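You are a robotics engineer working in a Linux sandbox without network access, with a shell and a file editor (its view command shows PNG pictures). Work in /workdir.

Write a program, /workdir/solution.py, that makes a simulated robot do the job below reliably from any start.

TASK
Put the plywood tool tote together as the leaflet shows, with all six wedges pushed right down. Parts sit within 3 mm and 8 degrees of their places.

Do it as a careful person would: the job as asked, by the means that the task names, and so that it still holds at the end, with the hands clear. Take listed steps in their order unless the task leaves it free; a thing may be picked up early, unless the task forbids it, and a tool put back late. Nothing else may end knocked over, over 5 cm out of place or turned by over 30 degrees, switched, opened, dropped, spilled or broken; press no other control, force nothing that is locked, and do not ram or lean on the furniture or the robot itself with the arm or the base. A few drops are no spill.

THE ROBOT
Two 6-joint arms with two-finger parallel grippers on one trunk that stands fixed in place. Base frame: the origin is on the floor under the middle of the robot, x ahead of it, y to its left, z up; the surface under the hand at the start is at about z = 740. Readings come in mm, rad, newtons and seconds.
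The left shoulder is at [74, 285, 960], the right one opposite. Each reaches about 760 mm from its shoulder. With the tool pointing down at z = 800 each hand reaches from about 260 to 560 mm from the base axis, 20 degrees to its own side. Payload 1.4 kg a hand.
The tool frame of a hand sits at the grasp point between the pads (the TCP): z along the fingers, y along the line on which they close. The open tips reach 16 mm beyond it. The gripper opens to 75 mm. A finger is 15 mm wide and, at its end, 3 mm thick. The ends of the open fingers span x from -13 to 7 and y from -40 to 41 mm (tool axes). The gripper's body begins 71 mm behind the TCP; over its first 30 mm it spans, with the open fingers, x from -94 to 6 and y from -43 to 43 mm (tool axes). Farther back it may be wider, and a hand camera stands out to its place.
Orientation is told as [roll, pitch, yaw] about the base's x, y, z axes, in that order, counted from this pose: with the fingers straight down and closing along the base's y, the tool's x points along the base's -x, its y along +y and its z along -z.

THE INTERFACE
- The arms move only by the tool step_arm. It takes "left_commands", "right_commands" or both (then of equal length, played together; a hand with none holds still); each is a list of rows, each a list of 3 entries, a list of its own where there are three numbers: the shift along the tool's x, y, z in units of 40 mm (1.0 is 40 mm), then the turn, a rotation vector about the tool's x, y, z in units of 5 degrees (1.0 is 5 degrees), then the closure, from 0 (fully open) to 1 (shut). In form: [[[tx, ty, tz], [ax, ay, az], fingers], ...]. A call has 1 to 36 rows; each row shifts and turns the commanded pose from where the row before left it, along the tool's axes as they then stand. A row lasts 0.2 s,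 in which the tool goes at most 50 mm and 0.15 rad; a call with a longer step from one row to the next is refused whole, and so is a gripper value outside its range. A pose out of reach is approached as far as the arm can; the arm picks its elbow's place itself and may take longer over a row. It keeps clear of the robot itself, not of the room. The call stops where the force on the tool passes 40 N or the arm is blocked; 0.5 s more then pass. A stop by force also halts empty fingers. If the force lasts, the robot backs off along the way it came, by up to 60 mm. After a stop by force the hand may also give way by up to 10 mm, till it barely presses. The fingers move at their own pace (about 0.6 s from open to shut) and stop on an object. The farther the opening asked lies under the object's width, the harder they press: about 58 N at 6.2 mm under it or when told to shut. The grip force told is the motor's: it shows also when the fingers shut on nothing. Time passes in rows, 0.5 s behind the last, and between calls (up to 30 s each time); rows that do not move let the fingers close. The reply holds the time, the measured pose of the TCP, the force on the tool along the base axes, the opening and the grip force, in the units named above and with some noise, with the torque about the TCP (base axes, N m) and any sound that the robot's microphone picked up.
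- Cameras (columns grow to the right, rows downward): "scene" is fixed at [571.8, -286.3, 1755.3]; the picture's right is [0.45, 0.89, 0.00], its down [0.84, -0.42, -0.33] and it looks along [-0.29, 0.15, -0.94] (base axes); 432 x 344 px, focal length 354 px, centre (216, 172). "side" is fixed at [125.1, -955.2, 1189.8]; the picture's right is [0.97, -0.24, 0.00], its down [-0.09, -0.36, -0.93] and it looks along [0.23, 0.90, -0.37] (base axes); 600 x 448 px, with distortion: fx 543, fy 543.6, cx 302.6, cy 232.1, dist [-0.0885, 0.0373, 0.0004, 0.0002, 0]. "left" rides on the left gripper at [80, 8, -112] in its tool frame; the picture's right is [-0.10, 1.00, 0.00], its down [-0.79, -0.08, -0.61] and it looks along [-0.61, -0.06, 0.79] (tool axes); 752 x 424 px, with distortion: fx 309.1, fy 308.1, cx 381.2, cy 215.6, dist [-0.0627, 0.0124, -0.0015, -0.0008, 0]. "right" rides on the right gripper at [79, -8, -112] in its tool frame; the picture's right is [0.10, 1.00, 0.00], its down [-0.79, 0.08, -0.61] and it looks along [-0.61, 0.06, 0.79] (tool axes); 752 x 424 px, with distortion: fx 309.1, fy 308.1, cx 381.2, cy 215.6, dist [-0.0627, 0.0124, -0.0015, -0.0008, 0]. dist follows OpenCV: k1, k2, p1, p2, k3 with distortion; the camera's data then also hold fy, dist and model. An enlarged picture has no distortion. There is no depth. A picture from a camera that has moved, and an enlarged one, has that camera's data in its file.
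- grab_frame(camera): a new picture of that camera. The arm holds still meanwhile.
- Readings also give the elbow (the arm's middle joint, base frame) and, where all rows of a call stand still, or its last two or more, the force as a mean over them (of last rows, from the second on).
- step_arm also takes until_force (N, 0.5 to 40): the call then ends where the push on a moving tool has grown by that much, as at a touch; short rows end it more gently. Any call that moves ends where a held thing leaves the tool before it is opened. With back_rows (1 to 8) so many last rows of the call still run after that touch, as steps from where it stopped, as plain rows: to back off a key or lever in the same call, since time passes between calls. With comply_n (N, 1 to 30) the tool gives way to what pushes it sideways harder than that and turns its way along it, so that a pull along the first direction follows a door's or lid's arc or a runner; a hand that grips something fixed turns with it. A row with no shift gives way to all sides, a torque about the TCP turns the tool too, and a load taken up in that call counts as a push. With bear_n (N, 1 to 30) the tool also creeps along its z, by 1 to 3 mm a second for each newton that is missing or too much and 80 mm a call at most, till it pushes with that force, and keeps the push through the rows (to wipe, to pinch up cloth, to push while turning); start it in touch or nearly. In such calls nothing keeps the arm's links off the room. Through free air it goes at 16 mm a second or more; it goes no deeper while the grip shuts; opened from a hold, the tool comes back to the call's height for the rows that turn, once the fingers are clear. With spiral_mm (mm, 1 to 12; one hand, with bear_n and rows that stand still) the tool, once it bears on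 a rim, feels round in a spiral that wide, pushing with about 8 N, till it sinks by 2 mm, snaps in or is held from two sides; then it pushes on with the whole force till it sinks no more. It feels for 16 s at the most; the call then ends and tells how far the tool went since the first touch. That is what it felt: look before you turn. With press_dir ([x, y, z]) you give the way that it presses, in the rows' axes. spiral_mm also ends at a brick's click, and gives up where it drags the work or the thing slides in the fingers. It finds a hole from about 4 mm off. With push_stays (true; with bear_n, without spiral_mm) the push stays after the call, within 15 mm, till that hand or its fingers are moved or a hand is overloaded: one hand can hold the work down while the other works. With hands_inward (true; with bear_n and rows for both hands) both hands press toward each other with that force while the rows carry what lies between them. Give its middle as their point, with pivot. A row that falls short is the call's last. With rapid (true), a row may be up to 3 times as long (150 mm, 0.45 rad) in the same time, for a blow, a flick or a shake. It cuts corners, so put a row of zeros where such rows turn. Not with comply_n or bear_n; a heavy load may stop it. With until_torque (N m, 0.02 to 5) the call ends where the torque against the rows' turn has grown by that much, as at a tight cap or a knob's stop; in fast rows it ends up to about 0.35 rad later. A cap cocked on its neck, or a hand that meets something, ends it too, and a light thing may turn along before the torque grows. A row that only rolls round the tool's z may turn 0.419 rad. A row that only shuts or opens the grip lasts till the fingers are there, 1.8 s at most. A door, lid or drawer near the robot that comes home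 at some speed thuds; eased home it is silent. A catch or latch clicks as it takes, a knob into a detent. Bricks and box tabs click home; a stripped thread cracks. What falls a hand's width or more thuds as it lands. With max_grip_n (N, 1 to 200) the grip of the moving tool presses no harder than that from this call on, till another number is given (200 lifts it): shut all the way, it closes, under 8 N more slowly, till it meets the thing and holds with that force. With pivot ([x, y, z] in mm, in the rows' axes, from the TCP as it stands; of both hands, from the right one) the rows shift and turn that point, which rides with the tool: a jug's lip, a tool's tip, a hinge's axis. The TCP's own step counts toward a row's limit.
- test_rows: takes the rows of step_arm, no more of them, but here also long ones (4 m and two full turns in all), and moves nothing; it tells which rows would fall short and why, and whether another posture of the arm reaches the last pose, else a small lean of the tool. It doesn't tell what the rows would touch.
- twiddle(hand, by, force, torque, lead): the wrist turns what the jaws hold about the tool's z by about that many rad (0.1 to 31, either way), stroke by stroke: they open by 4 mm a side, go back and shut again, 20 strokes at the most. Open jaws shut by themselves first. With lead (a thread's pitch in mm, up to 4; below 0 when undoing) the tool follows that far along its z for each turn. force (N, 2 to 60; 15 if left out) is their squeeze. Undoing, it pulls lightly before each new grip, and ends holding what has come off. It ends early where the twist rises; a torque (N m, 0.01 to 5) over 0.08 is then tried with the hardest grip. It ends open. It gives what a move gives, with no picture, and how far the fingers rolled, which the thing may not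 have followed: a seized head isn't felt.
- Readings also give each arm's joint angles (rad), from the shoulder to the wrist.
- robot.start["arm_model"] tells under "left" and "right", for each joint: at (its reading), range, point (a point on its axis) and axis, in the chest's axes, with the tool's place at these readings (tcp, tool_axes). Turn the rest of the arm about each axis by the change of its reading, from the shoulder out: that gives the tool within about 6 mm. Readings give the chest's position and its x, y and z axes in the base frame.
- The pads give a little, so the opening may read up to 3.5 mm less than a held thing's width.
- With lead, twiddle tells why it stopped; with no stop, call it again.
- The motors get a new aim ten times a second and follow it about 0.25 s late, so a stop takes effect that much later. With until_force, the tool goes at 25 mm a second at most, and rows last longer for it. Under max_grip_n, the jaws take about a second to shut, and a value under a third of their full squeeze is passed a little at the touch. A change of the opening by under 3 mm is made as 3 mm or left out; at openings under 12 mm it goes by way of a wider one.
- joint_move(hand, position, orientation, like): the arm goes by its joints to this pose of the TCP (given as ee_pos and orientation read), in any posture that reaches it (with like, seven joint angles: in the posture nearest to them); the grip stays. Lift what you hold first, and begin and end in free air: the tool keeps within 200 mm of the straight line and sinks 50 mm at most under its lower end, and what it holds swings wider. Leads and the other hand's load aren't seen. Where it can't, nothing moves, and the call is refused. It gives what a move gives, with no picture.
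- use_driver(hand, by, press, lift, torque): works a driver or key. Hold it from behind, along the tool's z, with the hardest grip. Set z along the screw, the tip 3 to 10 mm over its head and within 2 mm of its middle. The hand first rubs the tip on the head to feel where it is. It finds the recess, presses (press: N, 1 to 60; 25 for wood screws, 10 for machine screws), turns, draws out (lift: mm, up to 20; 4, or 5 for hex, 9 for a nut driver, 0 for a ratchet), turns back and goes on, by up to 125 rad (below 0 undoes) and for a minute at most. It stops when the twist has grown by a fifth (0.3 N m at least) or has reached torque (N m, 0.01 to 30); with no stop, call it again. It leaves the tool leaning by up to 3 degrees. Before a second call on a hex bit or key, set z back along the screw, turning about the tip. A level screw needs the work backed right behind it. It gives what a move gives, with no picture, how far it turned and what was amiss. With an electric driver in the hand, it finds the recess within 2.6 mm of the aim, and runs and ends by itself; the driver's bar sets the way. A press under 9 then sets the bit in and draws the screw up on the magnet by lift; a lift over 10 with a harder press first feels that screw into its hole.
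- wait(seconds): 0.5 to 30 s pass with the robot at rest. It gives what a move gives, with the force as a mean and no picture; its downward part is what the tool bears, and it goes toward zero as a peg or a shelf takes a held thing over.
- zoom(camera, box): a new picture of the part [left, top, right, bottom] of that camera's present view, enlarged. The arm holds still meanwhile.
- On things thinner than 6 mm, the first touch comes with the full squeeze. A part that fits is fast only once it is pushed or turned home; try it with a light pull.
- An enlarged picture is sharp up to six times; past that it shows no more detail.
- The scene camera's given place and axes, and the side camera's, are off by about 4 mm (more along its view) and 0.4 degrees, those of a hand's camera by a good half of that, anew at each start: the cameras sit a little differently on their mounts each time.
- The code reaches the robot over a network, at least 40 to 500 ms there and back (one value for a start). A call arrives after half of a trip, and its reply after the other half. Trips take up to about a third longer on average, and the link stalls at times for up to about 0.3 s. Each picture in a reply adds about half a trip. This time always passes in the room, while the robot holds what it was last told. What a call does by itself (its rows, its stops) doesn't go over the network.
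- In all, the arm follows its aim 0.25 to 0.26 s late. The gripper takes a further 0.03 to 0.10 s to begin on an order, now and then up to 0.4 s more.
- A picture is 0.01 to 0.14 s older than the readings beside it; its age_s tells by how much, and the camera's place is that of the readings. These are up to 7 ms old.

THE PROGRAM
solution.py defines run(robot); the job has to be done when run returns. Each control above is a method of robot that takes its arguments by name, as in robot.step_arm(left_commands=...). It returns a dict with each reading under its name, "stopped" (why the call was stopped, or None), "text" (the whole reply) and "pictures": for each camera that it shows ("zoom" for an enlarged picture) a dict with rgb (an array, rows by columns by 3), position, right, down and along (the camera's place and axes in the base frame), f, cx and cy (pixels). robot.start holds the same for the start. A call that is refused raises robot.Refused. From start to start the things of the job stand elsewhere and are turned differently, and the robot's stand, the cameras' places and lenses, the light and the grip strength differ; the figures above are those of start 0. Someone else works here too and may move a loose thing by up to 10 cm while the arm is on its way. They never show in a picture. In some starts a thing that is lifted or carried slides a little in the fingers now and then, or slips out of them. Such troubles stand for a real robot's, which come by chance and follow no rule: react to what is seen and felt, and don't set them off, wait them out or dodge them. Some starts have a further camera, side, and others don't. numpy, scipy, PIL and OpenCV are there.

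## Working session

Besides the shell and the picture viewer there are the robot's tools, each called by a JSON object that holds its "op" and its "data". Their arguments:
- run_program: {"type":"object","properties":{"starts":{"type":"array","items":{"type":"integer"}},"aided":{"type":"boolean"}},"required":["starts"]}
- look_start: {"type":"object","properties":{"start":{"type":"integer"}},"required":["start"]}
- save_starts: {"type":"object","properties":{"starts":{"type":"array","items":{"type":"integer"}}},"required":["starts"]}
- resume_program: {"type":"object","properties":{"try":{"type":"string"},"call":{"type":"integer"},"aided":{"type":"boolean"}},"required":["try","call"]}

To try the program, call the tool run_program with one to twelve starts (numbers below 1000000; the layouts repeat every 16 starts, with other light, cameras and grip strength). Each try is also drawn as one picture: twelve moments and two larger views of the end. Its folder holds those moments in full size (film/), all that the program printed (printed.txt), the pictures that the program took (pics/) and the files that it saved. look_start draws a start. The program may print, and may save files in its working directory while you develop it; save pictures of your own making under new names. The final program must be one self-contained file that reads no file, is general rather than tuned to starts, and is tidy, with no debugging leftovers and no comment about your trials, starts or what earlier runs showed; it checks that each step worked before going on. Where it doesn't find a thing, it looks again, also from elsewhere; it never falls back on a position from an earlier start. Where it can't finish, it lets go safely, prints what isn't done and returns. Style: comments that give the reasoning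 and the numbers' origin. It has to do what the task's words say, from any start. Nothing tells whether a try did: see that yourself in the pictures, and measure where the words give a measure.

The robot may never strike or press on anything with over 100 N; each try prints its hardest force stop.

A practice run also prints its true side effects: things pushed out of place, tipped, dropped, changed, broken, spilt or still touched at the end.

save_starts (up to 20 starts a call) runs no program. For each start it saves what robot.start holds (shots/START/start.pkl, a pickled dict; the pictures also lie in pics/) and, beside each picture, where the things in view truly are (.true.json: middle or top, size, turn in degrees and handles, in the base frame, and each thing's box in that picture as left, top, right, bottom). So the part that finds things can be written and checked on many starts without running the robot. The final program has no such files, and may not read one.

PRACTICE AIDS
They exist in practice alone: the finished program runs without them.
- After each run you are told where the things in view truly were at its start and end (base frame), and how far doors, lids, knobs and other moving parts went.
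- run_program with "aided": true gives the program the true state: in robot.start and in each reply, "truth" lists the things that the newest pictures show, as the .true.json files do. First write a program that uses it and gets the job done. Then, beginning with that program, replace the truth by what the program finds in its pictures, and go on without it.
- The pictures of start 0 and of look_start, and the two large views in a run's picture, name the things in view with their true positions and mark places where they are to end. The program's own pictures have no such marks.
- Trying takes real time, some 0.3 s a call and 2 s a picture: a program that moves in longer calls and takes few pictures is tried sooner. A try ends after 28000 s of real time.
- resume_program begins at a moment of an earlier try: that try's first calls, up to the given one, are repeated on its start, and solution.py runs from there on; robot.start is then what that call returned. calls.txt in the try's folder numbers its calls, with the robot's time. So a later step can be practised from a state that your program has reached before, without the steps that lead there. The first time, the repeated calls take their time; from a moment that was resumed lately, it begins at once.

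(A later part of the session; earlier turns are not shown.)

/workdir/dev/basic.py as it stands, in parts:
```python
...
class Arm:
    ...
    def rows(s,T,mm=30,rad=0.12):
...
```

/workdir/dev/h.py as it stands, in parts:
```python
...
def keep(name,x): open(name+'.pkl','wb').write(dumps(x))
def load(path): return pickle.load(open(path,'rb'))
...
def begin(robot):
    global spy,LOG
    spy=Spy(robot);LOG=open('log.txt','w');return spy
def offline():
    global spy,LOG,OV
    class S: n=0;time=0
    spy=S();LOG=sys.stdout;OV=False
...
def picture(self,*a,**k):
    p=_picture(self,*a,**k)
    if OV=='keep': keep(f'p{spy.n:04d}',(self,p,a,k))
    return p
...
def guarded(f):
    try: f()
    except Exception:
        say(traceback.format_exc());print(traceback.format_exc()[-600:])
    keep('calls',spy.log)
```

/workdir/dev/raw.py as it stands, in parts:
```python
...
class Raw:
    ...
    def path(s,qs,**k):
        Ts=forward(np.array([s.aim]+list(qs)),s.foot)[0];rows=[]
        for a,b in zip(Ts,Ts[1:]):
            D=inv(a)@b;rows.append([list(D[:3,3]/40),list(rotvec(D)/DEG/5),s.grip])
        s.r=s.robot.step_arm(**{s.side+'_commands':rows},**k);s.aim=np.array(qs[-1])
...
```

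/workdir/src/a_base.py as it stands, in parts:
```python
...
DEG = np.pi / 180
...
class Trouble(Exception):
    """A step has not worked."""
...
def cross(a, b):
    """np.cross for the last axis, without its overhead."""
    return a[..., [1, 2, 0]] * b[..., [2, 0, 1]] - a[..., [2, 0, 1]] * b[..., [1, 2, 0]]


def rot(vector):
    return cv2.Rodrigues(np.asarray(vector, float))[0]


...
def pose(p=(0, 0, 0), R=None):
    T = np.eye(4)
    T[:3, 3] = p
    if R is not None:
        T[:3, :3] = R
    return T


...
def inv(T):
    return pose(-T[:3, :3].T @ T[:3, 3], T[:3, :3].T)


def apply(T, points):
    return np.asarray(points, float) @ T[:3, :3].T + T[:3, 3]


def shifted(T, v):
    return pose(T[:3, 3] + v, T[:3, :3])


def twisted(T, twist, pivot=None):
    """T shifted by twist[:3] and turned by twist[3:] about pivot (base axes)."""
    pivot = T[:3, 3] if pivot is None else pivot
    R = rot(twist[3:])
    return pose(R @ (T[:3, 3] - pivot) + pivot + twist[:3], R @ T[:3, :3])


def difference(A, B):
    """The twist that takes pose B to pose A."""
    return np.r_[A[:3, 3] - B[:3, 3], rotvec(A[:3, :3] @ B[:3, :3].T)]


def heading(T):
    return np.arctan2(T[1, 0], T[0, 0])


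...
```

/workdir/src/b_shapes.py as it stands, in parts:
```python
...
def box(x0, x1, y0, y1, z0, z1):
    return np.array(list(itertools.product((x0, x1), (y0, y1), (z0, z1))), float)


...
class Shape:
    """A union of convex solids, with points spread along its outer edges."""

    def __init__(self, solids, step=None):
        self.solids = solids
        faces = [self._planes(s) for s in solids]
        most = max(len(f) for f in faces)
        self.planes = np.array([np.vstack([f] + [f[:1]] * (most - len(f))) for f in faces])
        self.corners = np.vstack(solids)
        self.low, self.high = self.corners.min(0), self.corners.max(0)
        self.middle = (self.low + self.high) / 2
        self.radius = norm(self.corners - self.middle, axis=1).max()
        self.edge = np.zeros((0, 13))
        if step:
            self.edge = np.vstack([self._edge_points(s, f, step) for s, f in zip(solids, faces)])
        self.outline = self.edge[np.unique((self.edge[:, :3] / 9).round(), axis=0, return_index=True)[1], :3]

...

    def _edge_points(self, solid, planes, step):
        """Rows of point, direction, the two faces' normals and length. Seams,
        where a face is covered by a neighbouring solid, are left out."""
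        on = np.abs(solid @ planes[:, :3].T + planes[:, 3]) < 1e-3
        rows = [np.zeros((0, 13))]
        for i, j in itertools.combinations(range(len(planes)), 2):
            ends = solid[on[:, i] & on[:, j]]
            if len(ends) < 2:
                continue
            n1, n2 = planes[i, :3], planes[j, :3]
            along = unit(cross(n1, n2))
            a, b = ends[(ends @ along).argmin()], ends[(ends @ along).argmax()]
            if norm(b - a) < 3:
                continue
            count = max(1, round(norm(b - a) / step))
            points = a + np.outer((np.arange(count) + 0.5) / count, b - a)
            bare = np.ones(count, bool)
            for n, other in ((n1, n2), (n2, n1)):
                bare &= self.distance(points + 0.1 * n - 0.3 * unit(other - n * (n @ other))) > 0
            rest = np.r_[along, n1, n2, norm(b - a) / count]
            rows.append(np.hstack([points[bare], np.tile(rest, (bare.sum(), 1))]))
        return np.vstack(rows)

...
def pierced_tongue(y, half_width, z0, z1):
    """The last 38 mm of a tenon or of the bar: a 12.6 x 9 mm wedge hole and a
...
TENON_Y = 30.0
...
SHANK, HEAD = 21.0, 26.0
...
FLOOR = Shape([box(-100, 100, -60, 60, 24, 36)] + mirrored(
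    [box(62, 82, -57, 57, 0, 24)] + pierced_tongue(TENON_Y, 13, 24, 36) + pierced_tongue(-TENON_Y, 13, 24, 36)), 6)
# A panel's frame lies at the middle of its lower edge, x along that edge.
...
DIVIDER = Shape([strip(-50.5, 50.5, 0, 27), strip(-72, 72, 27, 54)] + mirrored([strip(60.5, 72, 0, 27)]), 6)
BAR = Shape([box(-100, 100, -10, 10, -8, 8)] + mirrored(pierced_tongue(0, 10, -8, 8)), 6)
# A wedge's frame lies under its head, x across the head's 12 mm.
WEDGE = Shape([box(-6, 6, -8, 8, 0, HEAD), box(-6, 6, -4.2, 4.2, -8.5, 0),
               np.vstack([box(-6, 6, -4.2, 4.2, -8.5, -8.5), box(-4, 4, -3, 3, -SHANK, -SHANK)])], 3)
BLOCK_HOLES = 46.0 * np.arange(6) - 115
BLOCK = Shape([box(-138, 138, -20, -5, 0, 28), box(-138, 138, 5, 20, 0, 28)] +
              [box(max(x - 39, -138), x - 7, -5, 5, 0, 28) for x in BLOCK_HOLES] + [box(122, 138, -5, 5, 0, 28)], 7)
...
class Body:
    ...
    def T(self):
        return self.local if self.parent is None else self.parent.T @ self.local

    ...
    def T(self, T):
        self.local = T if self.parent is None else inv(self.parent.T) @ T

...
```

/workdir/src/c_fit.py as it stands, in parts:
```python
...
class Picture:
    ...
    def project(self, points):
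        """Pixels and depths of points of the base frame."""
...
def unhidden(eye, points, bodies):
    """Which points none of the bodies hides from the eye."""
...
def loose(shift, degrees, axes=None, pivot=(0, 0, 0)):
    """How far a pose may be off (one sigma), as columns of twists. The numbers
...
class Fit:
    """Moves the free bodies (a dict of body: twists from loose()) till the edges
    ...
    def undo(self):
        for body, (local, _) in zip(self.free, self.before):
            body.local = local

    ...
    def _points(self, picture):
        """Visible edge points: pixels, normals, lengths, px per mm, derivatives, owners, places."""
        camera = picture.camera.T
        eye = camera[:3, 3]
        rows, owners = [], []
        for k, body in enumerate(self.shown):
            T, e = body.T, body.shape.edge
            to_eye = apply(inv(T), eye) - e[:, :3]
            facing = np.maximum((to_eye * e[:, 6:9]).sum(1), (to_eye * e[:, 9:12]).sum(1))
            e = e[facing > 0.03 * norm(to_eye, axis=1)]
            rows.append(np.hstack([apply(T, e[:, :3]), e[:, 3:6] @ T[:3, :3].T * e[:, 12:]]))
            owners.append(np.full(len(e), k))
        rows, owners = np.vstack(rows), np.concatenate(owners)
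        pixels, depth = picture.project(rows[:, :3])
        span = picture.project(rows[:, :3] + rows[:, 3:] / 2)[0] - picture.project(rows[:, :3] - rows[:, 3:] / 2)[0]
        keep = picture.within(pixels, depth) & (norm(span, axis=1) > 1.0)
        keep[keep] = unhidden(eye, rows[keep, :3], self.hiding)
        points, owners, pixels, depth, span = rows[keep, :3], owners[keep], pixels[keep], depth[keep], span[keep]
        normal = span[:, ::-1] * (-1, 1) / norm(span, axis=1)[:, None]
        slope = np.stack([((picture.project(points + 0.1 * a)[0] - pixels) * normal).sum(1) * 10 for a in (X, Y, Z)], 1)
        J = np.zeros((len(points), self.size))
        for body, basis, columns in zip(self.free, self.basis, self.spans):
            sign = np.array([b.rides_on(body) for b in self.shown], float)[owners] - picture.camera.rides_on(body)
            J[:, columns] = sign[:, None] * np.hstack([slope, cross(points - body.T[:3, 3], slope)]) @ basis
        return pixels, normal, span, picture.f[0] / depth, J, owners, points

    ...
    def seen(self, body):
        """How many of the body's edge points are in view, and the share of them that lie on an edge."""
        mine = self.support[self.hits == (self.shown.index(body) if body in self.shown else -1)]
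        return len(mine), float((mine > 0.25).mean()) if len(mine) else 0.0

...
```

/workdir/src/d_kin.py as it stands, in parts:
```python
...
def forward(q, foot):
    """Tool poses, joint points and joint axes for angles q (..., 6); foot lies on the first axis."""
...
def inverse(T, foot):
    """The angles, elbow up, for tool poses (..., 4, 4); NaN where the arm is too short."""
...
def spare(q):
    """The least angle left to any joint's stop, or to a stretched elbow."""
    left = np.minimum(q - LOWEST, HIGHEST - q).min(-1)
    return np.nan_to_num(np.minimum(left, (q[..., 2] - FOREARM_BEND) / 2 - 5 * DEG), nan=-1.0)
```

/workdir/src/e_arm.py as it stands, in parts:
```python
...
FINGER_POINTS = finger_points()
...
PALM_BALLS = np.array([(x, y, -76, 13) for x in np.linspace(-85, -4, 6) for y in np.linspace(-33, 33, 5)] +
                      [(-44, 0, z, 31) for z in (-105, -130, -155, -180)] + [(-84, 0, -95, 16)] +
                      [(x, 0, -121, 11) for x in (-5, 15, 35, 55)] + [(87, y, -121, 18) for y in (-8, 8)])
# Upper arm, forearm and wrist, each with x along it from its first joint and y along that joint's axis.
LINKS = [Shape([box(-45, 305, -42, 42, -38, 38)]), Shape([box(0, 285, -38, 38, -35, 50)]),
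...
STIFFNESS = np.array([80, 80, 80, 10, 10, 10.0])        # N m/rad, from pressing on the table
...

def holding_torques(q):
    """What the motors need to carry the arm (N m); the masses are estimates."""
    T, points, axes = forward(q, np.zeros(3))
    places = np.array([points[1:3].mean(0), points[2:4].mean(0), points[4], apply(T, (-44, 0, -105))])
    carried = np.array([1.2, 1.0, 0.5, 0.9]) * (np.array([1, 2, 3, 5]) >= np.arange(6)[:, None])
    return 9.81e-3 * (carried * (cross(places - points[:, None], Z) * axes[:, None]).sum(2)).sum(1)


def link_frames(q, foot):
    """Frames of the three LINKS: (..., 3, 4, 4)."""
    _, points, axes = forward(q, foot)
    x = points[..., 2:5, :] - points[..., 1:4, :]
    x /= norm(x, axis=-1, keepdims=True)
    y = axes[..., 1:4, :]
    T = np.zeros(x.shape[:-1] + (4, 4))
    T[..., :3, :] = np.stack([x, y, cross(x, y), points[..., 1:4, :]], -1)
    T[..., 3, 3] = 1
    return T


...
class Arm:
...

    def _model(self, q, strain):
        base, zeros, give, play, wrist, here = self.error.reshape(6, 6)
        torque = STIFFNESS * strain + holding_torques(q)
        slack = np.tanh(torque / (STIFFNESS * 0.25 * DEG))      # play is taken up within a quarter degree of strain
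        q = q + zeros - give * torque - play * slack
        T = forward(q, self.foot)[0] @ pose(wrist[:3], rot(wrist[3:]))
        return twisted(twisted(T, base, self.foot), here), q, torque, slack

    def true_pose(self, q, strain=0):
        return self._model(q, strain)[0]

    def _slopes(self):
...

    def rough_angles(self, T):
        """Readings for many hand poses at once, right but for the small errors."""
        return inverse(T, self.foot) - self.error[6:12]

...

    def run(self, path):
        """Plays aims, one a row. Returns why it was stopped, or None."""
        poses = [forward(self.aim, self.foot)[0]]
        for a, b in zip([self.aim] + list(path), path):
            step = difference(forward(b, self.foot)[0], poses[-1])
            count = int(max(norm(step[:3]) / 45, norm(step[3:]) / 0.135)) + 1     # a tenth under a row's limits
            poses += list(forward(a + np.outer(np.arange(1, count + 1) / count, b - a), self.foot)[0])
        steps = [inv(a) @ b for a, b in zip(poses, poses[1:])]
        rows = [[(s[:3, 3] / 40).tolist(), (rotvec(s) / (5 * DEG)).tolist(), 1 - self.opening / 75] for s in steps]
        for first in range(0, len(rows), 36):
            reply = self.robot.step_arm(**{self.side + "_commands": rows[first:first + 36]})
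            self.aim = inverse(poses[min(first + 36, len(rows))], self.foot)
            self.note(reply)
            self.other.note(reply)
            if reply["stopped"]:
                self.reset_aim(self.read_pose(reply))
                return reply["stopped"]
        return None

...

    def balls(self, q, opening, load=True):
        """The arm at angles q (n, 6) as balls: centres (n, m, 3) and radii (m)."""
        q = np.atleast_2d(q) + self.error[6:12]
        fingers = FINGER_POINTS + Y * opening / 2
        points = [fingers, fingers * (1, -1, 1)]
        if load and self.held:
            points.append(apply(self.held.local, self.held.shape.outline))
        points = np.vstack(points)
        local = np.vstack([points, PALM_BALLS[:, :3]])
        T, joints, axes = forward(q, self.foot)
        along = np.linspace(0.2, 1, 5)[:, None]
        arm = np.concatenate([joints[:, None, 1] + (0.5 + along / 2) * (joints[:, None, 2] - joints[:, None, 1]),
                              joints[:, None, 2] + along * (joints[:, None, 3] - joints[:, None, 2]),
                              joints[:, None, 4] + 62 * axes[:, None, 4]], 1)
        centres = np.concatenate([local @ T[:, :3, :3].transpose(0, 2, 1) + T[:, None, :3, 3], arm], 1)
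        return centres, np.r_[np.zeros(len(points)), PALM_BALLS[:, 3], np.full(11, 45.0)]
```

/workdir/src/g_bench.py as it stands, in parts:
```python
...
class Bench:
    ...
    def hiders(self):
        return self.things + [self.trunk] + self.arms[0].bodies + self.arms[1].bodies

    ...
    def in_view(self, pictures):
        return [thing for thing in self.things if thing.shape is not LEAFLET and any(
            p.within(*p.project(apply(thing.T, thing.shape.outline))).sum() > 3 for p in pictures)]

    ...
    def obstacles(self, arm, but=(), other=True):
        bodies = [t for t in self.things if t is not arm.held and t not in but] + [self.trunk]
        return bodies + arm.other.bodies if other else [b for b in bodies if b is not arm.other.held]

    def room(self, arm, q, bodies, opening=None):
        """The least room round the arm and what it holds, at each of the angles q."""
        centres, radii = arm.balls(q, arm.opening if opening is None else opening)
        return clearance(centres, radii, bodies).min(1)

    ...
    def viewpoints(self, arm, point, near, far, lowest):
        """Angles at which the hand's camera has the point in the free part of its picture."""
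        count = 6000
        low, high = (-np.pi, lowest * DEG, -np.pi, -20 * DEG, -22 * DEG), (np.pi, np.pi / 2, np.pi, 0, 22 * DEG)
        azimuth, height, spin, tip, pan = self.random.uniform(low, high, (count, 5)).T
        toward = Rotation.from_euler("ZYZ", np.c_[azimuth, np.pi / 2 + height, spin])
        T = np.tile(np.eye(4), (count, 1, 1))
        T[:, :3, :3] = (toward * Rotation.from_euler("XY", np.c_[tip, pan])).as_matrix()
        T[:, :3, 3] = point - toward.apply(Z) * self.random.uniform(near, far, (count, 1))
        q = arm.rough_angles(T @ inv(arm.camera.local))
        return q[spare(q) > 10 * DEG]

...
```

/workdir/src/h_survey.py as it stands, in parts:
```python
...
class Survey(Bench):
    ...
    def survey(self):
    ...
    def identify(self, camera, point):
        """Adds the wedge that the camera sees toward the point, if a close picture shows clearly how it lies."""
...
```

View /workdir/tmp/m1.png

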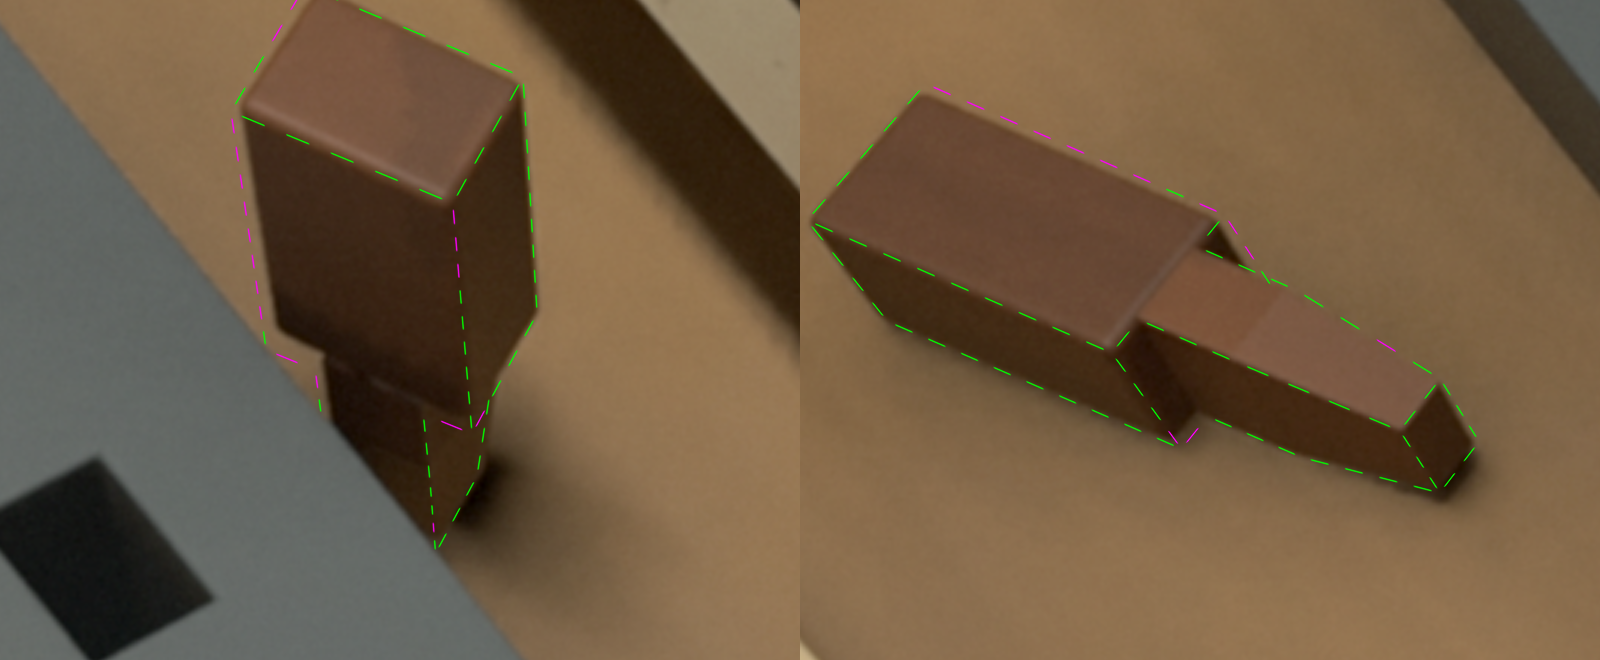

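```bash
cd /workdir; python - <<'E'
p='src/b_shapes.py';s=open(p).read()
s=s.replace('''    """A union of convex solids, with points spread along its outer edges."""

    def __init__(self, solids, step=None):''','''    """A union of convex solids, with points spread along its outer edges. The first solid's edges may be rounded."""

    def __init__(self, solids, step=None, rounding=0.0):''')
s=s.replace('''        self.edge = np.zeros((0, 13))
        if step:
            self.edge = np.vstack([self._edge_points(s, f, step) for s, f in zip(solids, faces)])''','''        self.edge = np.zeros((0, 14))
        if step:
            self.edge = np.vstack([self._edge_points(s, f, step, rounding * (s is solids[0])) for s, f in zip(solids, faces)])''')
s=s.replace('''    def _edge_points(self, solid, planes, step):
        """Rows of point, direction, the two faces' normals and length. Seams,''','''    def _edge_points(self, solid, planes, step, rounding):
        """Rows of point, direction, the two faces' normals, length and rounding. Seams,''')
s=s.replace("rows = [np.zeros((0, 13))]","rows = [np.zeros((0, 14))]").replace("norm(b - a) / count]","norm(b - a) / count, rounding]")
s=s.replace("box(-4, 4, -3, 3, -SHANK, -SHANK)])], 3)","box(-4, 4, -3, 3, -SHANK, -SHANK)])], 3, 1.2)")
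open(p,'w').write(s)
p='src/c_fit.py';s=open(p).read()
s=s.replace('''            facing = np.maximum((to_eye * e[:, 6:9]).sum(1), (to_eye * e[:, 9:12]).sum(1))
            e = e[facing > 0.03 * norm(to_eye, axis=1)]
            rows.append(np.hstack([apply(T, e[:, :3]), e[:, 3:6] @ T[:3, :3].T * e[:, 12:]]))
            owners.append(np.full(len(e), k))
''','''            n1, n2 = e[:, 6:9], e[:, 9:12]
            f1, f2 = (to_eye * n1).sum(1, keepdims=True), (to_eye * n2).sum(1, keepdims=True)
            # A rounded edge shows where the line of sight grazes it.
            grazing = np.abs(f2) * n1 + np.abs(f1) * n2
            inset = e[:, 13:] * (grazing / norm(grazing, axis=1, keepdims=True) - n1 - n2)
            facing = np.maximum(f1, f2)[:, 0] > 0.03 * norm(to_eye, axis=1)
            row = [apply(T, e[:, :3] + inset), e[:, 3:6] @ T[:3, :3].T * e[:, 12:13], apply(T, e[:, :3])]
            rows.append(np.hstack(row)[facing])
            owners.append(np.full(facing.sum(), k))
''')
s=s.replace("rows[:, :3] + rows[:, 3:] / 2)[0] - picture.project(rows[:, :3] - rows[:, 3:] / 2)[0]","rows[:, :3] + rows[:, 3:6] / 2)[0] - picture.project(rows[:, :3] - rows[:, 3:6] / 2)[0]")
s=s.replace("unhidden(eye, rows[keep, :3], self.hiding)","unhidden(eye, rows[keep, 6:], self.hiding)")
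open(p,'w').write(s)
E
cd dev; cat > t9.py <<'E'
from h import *
offline()
import glob
lib.say=lambda *a:None
R=(0,.6,.9,1.2,1.5,1.8,2.2)
tot={}
for s in (0,15):
  for fn in sorted(glob.glob(f'../runs/013_start{s}/p*.pkl')):
    b,p,a,k=load(fn)
    if p.camera.name=='scene' or len(a)<2: continue
    bodies=b.in_view([p])
    for S,name in ((WEDGE,'wedge'),(FLOOR,'floor'),(BLOCK,'block'),(BAR,'bar')):
        ws=[t for t in bodies if t.shape is S]
        for w in ws:
            row=[]
            for r in R:
                w.shape=Shape(S.solids,3 if S is WEDGE else 6,r)
                f=Fit([p],[w],b.hiders(),{w:loose(1,1)},1);row.append(f.score);n=f.seen(w);f.undo()
            w.shape=S
            if max(row)>10: tot.setdefault(name,[]).append(row)
for k,v in tot.items(): print(k,len(v),np.mean(v,0))
E
python t9.py | cut -c1-150
```

```text
wedge 19 [12.71 15.43 16.29 16.4  15.69 14.26 12.97]
block 22 [22.42 22.43 22.09 21.59 21.03 20.38 19.48]
floor 8 [27.46 29.91 30.71 31.12 30.97 30.28 29.09]
```

```bash
cd /workdir; python - <<'E'
p='src/b_shapes.py';s=open(p).read()
s=s.replace("-SHANK, -SHANK)])], 3, 1.2)","-SHANK, -SHANK)])], 3, 1.1)").replace("pierced_tongue(-TENON_Y, 13, 24, 36)), 6)","pierced_tongue(-TENON_Y, 13, 24, 36)), 6, 1.2)").replace("pierced_tongue(0, 10, -8, 8)), 6)","pierced_tongue(0, 10, -8, 8)), 6, 1.2)")
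open(p,'w').write(s)
E
cd dev; cat > t9.py <<'E'
from h import *
offline()
import glob
lib.say=lambda *a:None
for s in (0,15):
  for fn in sorted(glob.glob(f'../runs/013_start{s}/p*.pkl'))[:30]:
    b,p,a,k=load(fn)
    if len(a)<3 or a[2]!=45: continue
    b.picture=lambda *a:p
    t=time.time();w=b.identify(a[0],a[1])
    print(s,fn[-8:-4],a[0].name,a[1].round(),w and (w.T[:3,3].round(),w.T[:3,2].round(1),round(heading(w.T)/DEG),w.parent and w.parent.name),round(time.time()-t,1))
  b=load(f'../runs/013_start{s}/survey.pkl');print([(t.name,t.T[:3,3].round().tolist(),round(heading(t.T)/DEG)) for t in b.things if t.name=='leaflet'])
E
python t9.py | cut -c1-150
```

```text
0 0010 scene [247.  -5. 765.] (array([252.,  -9., 761.]), array([0., 0., 1.]), 66, None) 0.2
0 0011 scene [179.  35. 765.] (array([187.,  27., 761.]), array([0., 0., 1.]), 60, None) 0.1
0 0012 scene [ 212. -141.  765.] (array([ 219., -145.,  768.]), array([-0.,  0.,  1.]), 89, 'block') 0.2
0 0013 scene [ 218. -236.  765.] (array([ 218., -237.,  768.]), array([-0., -0.,  1.]), 90, 'block') 0.2
0 0014 scene [ 275. -207.  765.] (array([ 273., -216.,  746.]), array([ 0.5, -0.9,  0. ]), -61, None) 0.2
0 0015 scene [ 182. -104.  765.] None 0.2
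0 0018 left [ 181. -116.  765.] None 0.3
0 0019 left [ 281. -210.  765.] (array([ 273., -215.,  746.]), array([ 0.5, -0.9,  0. ]), -61, None) 0.3
0 0020 left [ 211. -263.  765.] (array([ 218., -237.,  768.]), array([0., 0., 1.]), 90, 'block') 0.4
0 0021 left [374. -67. 765.] None 0.5
0 0022 left [181.  24. 765.] (array([186.,  26., 761.]), array([0., 0., 1.]), 71, None) 0.1
0 0025 right [172. -98. 765.] (array([ 187., -108.,  761.]), array([0., 0., 1.]), 28, None) 0.3
0 0031 right [186. -93. 765.] (array([ 187., -107.,  761.]), array([0., 0., 1.]), 26, None) 0.3
0 0034 left [371. -62. 765.] None 0.4
0 0035 left [190.  18. 765.] (array([187.,  25., 761.]), array([0., 0., 1.]), 62, None) 0.2
0 0038 left [355. -59. 765.] None 0.4
[('leaflet', [571.0, -202.0, 740.0], 2)]
15 0010 scene [326.   7. 765.] (array([325.,  10., 768.]), array([ 0., -0.,  1.]), 89, 'block') 0.2
15 0011 scene [325. 100. 765.] (array([324., 102., 768.]), array([ 0., -0.,  1.]), 90, 'block') 0.2
15 0012 scene [326.  54. 765.] (array([325.,  56., 768.]), array([ 0., -0.,  1.]), 90, 'block') 0.2
15 0013 scene [ 303. -142.  765.] (array([ 297., -136.,  761.]), array([0., 0., 1.]), 60, None) 0.1
15 0016 left [336.  91. 765.] (array([324., 102., 768.]), array([ 0., -0.,  1.]), 90, 'block') 0.2
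15 0017 left [331.  48. 765.] (array([324.,  55., 768.]), array([ 0., -0.,  1.]), 89, 'block') 0.2
15 0018 left [338. -11. 765.] (array([324.,   9., 768.]), array([ 0., -0.,  1.]), 90, 'block') 0.3
15 0019 left [364. -19. 765.] (array([371., -40., 746.]), array([1. , 0.2, 0. ]), 12, None) 0.3
15 0020 left [ 302. -162.  765.] None 0.2
15 0021 left [261. 140. 765.] (array([281., 144., 748.]), array([-0.8, -0.5,  0. ]), -57, None) 0.2
15 0024 right [271. 122. 765.] (array([281., 144., 748.]), array([-0.8, -0.5,  0. ]), -58, None) 0.2
15 0030 left [275. 148. 765.] (array([280., 143., 748.]), array([-0.8, -0.5,  0. ]), -57, None) 0.2
15 0033 left [ 298. -157.  765.] None 0.2
15 0036 left [ 281. -151.  765.] None 0.3
15 0037 left [272. 136. 765.] (array([280., 145., 748.]), array([-0.8, -0.5,  0. ]), -57, None) 0.4
15 0040 right [273. 116. 765.] (array([279., 144., 748.]), array([-0.8, -0.5,  0. ]), -57, None) 0.2
[('leaflet', [668.0, 28.0, 740.0], 3)]
```

```bash
cd /workdir; python - <<'E'
p='src/e_arm.py';s=open(p).read()
a=s.index('def holding_torques');b=s.index('def link_frames')
s=s[:a]+'''def holding_torques(q):
    """What the motors need to carry the arm (N m); the masses are estimates."""
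    T, points, axes = forward(q, np.zeros(3))
    places = np.stack([points[..., 1:3, :].mean(-2), points[..., 2:4, :].mean(-2), points[..., 4, :],
                       T[..., :3, :] @ (-44, 0, -105, 1)], -2)
    carried = np.array([1.2, 1.0, 0.5, 0.9]) * (np.array([1, 2, 3, 5]) >= np.arange(6)[:, None])
    moments = carried @ places - carried.sum(1)[:, None] * points
    return 9.81e-3 * (cross(moments, Z) * axes).sum(-1)


'''+s[b:]
a=s.index('    def _model(self');b=s.index('    def true_pose')
s=s[:a]+'''    def _model(self, q, strain):
        base, zeros, give, play, wrist, here = self.error.reshape(6, 6)
        torque = STIFFNESS * strain + holding_torques(q)
        slack = np.tanh(torque / (STIFFNESS * 0.25 * DEG))      # play is taken up within a quarter degree of strain
        q = q + zeros - give * torque - play * slack
        T = twisted(np.eye(4), base, self.foot) @ forward(q, self.foot)[0] @ pose(wrist[:3], rot(wrist[3:]))
        T[..., :3, :3] = rot(here[3:]) @ T[..., :3, :3]
        T[..., :3, 3] += here[:3]
        return T, q, torque, slack

'''+s[b:]
a=s.index('    def rough_angles');b=s.index('    def run(')
s=s[:a]+'''    def reach(self, T, rounds=1):
        """The readings at which the hand truly is at the poses T; NaN where it is too far."""
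        wanted = inverse(T, self.foot)
        q = wanted - self.error[6:12]
        for _ in range(rounds):
            q = q + wanted - inverse(self.true_pose(q, self.bias), self.foot)
        return q

    def angles(self, T):
        q = self.reach(T, 3)
        if not spare(q) > -3 * DEG:
            raise Trouble(f"the {self.side} hand can't reach {T[:3, 3].round()}")
        return q

'''+s[b:]
a=s.index('    def balls(')
s=s[:a]+'''    def balls(self, q, opening, load=True):
        """The arm at angles q (n, 6) as balls: centres (n, m, 3) and radii (m)."""
        T, q = self._model(np.atleast_2d(q), 0)[:2]
        local, radii = hand_balls(opening, len(q))
        if load and self.held:
            outline = apply(self.held.local, self.held.shape.outline)
            local = np.concatenate([local, np.tile(outline, (len(q), 1, 1))], 1)
            radii = np.r_[radii, np.zeros(len(outline))]
        _, joints, axes = forward(q, self.foot + self.error[:3])
        along = np.linspace(0.2, 1, 5)[:, None]
        links = [joints[:, None, 1] + (0.5 + along / 2) * (joints[:, None, 2] - joints[:, None, 1]),
                 joints[:, None, 2] + along * (joints[:, None, 3] - joints[:, None, 2]),
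                 joints[:, None, 4] + 62 * axes[:, None, 4]]
        return np.concatenate([carried(T, local)] + links, 1), np.r_[radii, np.full(11, 45.0)]


'''
s=s.replace('''# Upper arm, forearm and wrist, each''','''

def hand_balls(opening, count):
    """Centres (count, m, 3) and radii (m) of a hand's balls in tool axes; the fingers' are points."""
    finger = FINGER_POINTS + np.broadcast_to(opening, count)[:, None, None] * Y / 2
    centres = np.concatenate([finger, finger * (1, -1, 1), np.tile(PALM_BALLS[:, :3], (count, 1, 1))], 1)
    return centres, np.r_[np.zeros(2 * len(FINGER_POINTS)), PALM_BALLS[:, 3]]


# Upper arm, forearm and wrist, each''')
s=s.replace("carried = np.array([1.2","masses = np.array([1.2").replace("moments = carried @ places - carried.sum(1)","moments = masses @ places - masses.sum(1)")
open(p,'w').write(s)
p='src/a_base.py';s=open(p).read()
s=s.replace('''def shifted(T, v):
    return pose(T[:3, 3] + v, T[:3, :3])
''','''def carried(T, points):
    """Points (n, m, 3) or (m, 3), taken along by each of the poses T (n, 4, 4)."""
    return points @ T[:, :3, :3].transpose(0, 2, 1) + T[:, None, :3, 3]


def shifted(T, v):
    return pose(v) @ T
''')
open(p,'w').write(s)
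p='src/g_bench.py';s=open(p).read()
s=s.replace("q = arm.rough_angles(T @ inv(arm.camera.local))","q = arm.reach(T @ inv(arm.camera.local))")
open(p,'w').write(s)
E
grep -n rough_angles src/*.py; cat > solution.py <<'E'
import sys; sys.path.insert(0,'/workdir/dev')
import h
from h import *
h.OV='keep'
def run(robot):
    robot=begin(robot)
    def main():
        b=Survey(robot)
        try: b.survey()
        finally: keep('survey',b)
    guarded(main)
E
sed -i 's/print(traceback.format_exc()\[-600:\])/print(traceback.format_exc().strip().splitlines()[-1][:200])/' dev/h.py
cd dev; python - <<'E'
from h import *
offline()
b=load('../runs/013_start0/survey.pkl');a=b.arms[0]
print(np.abs(a.true_pose(a.q,a.aim-a.q)-a.hand.T).max(), holding_torques(a.q))
T=a.hand.T;q=a.angles(T);print(difference(a.true_pose(q),T), difference(a.true_pose(a.reach(T)),T))
t=time.time();print(b.viewpoints(a,np.array([400,0,740.]),200,300,50).shape,time.time()-t, b.room(a,a.q,b.obstacles(a)))
E
```

```text
1.1368683772161603e-13 [  0.   -10.15  -5.09  -0.43  -0.12  -0.  ]
[-0. -0. -0.  0. -0.  0.] [-0.24 -0.26 -0.17 -0.    0.   -0.  ]
(1427, 6) 0.04034423828125 [30.]
```

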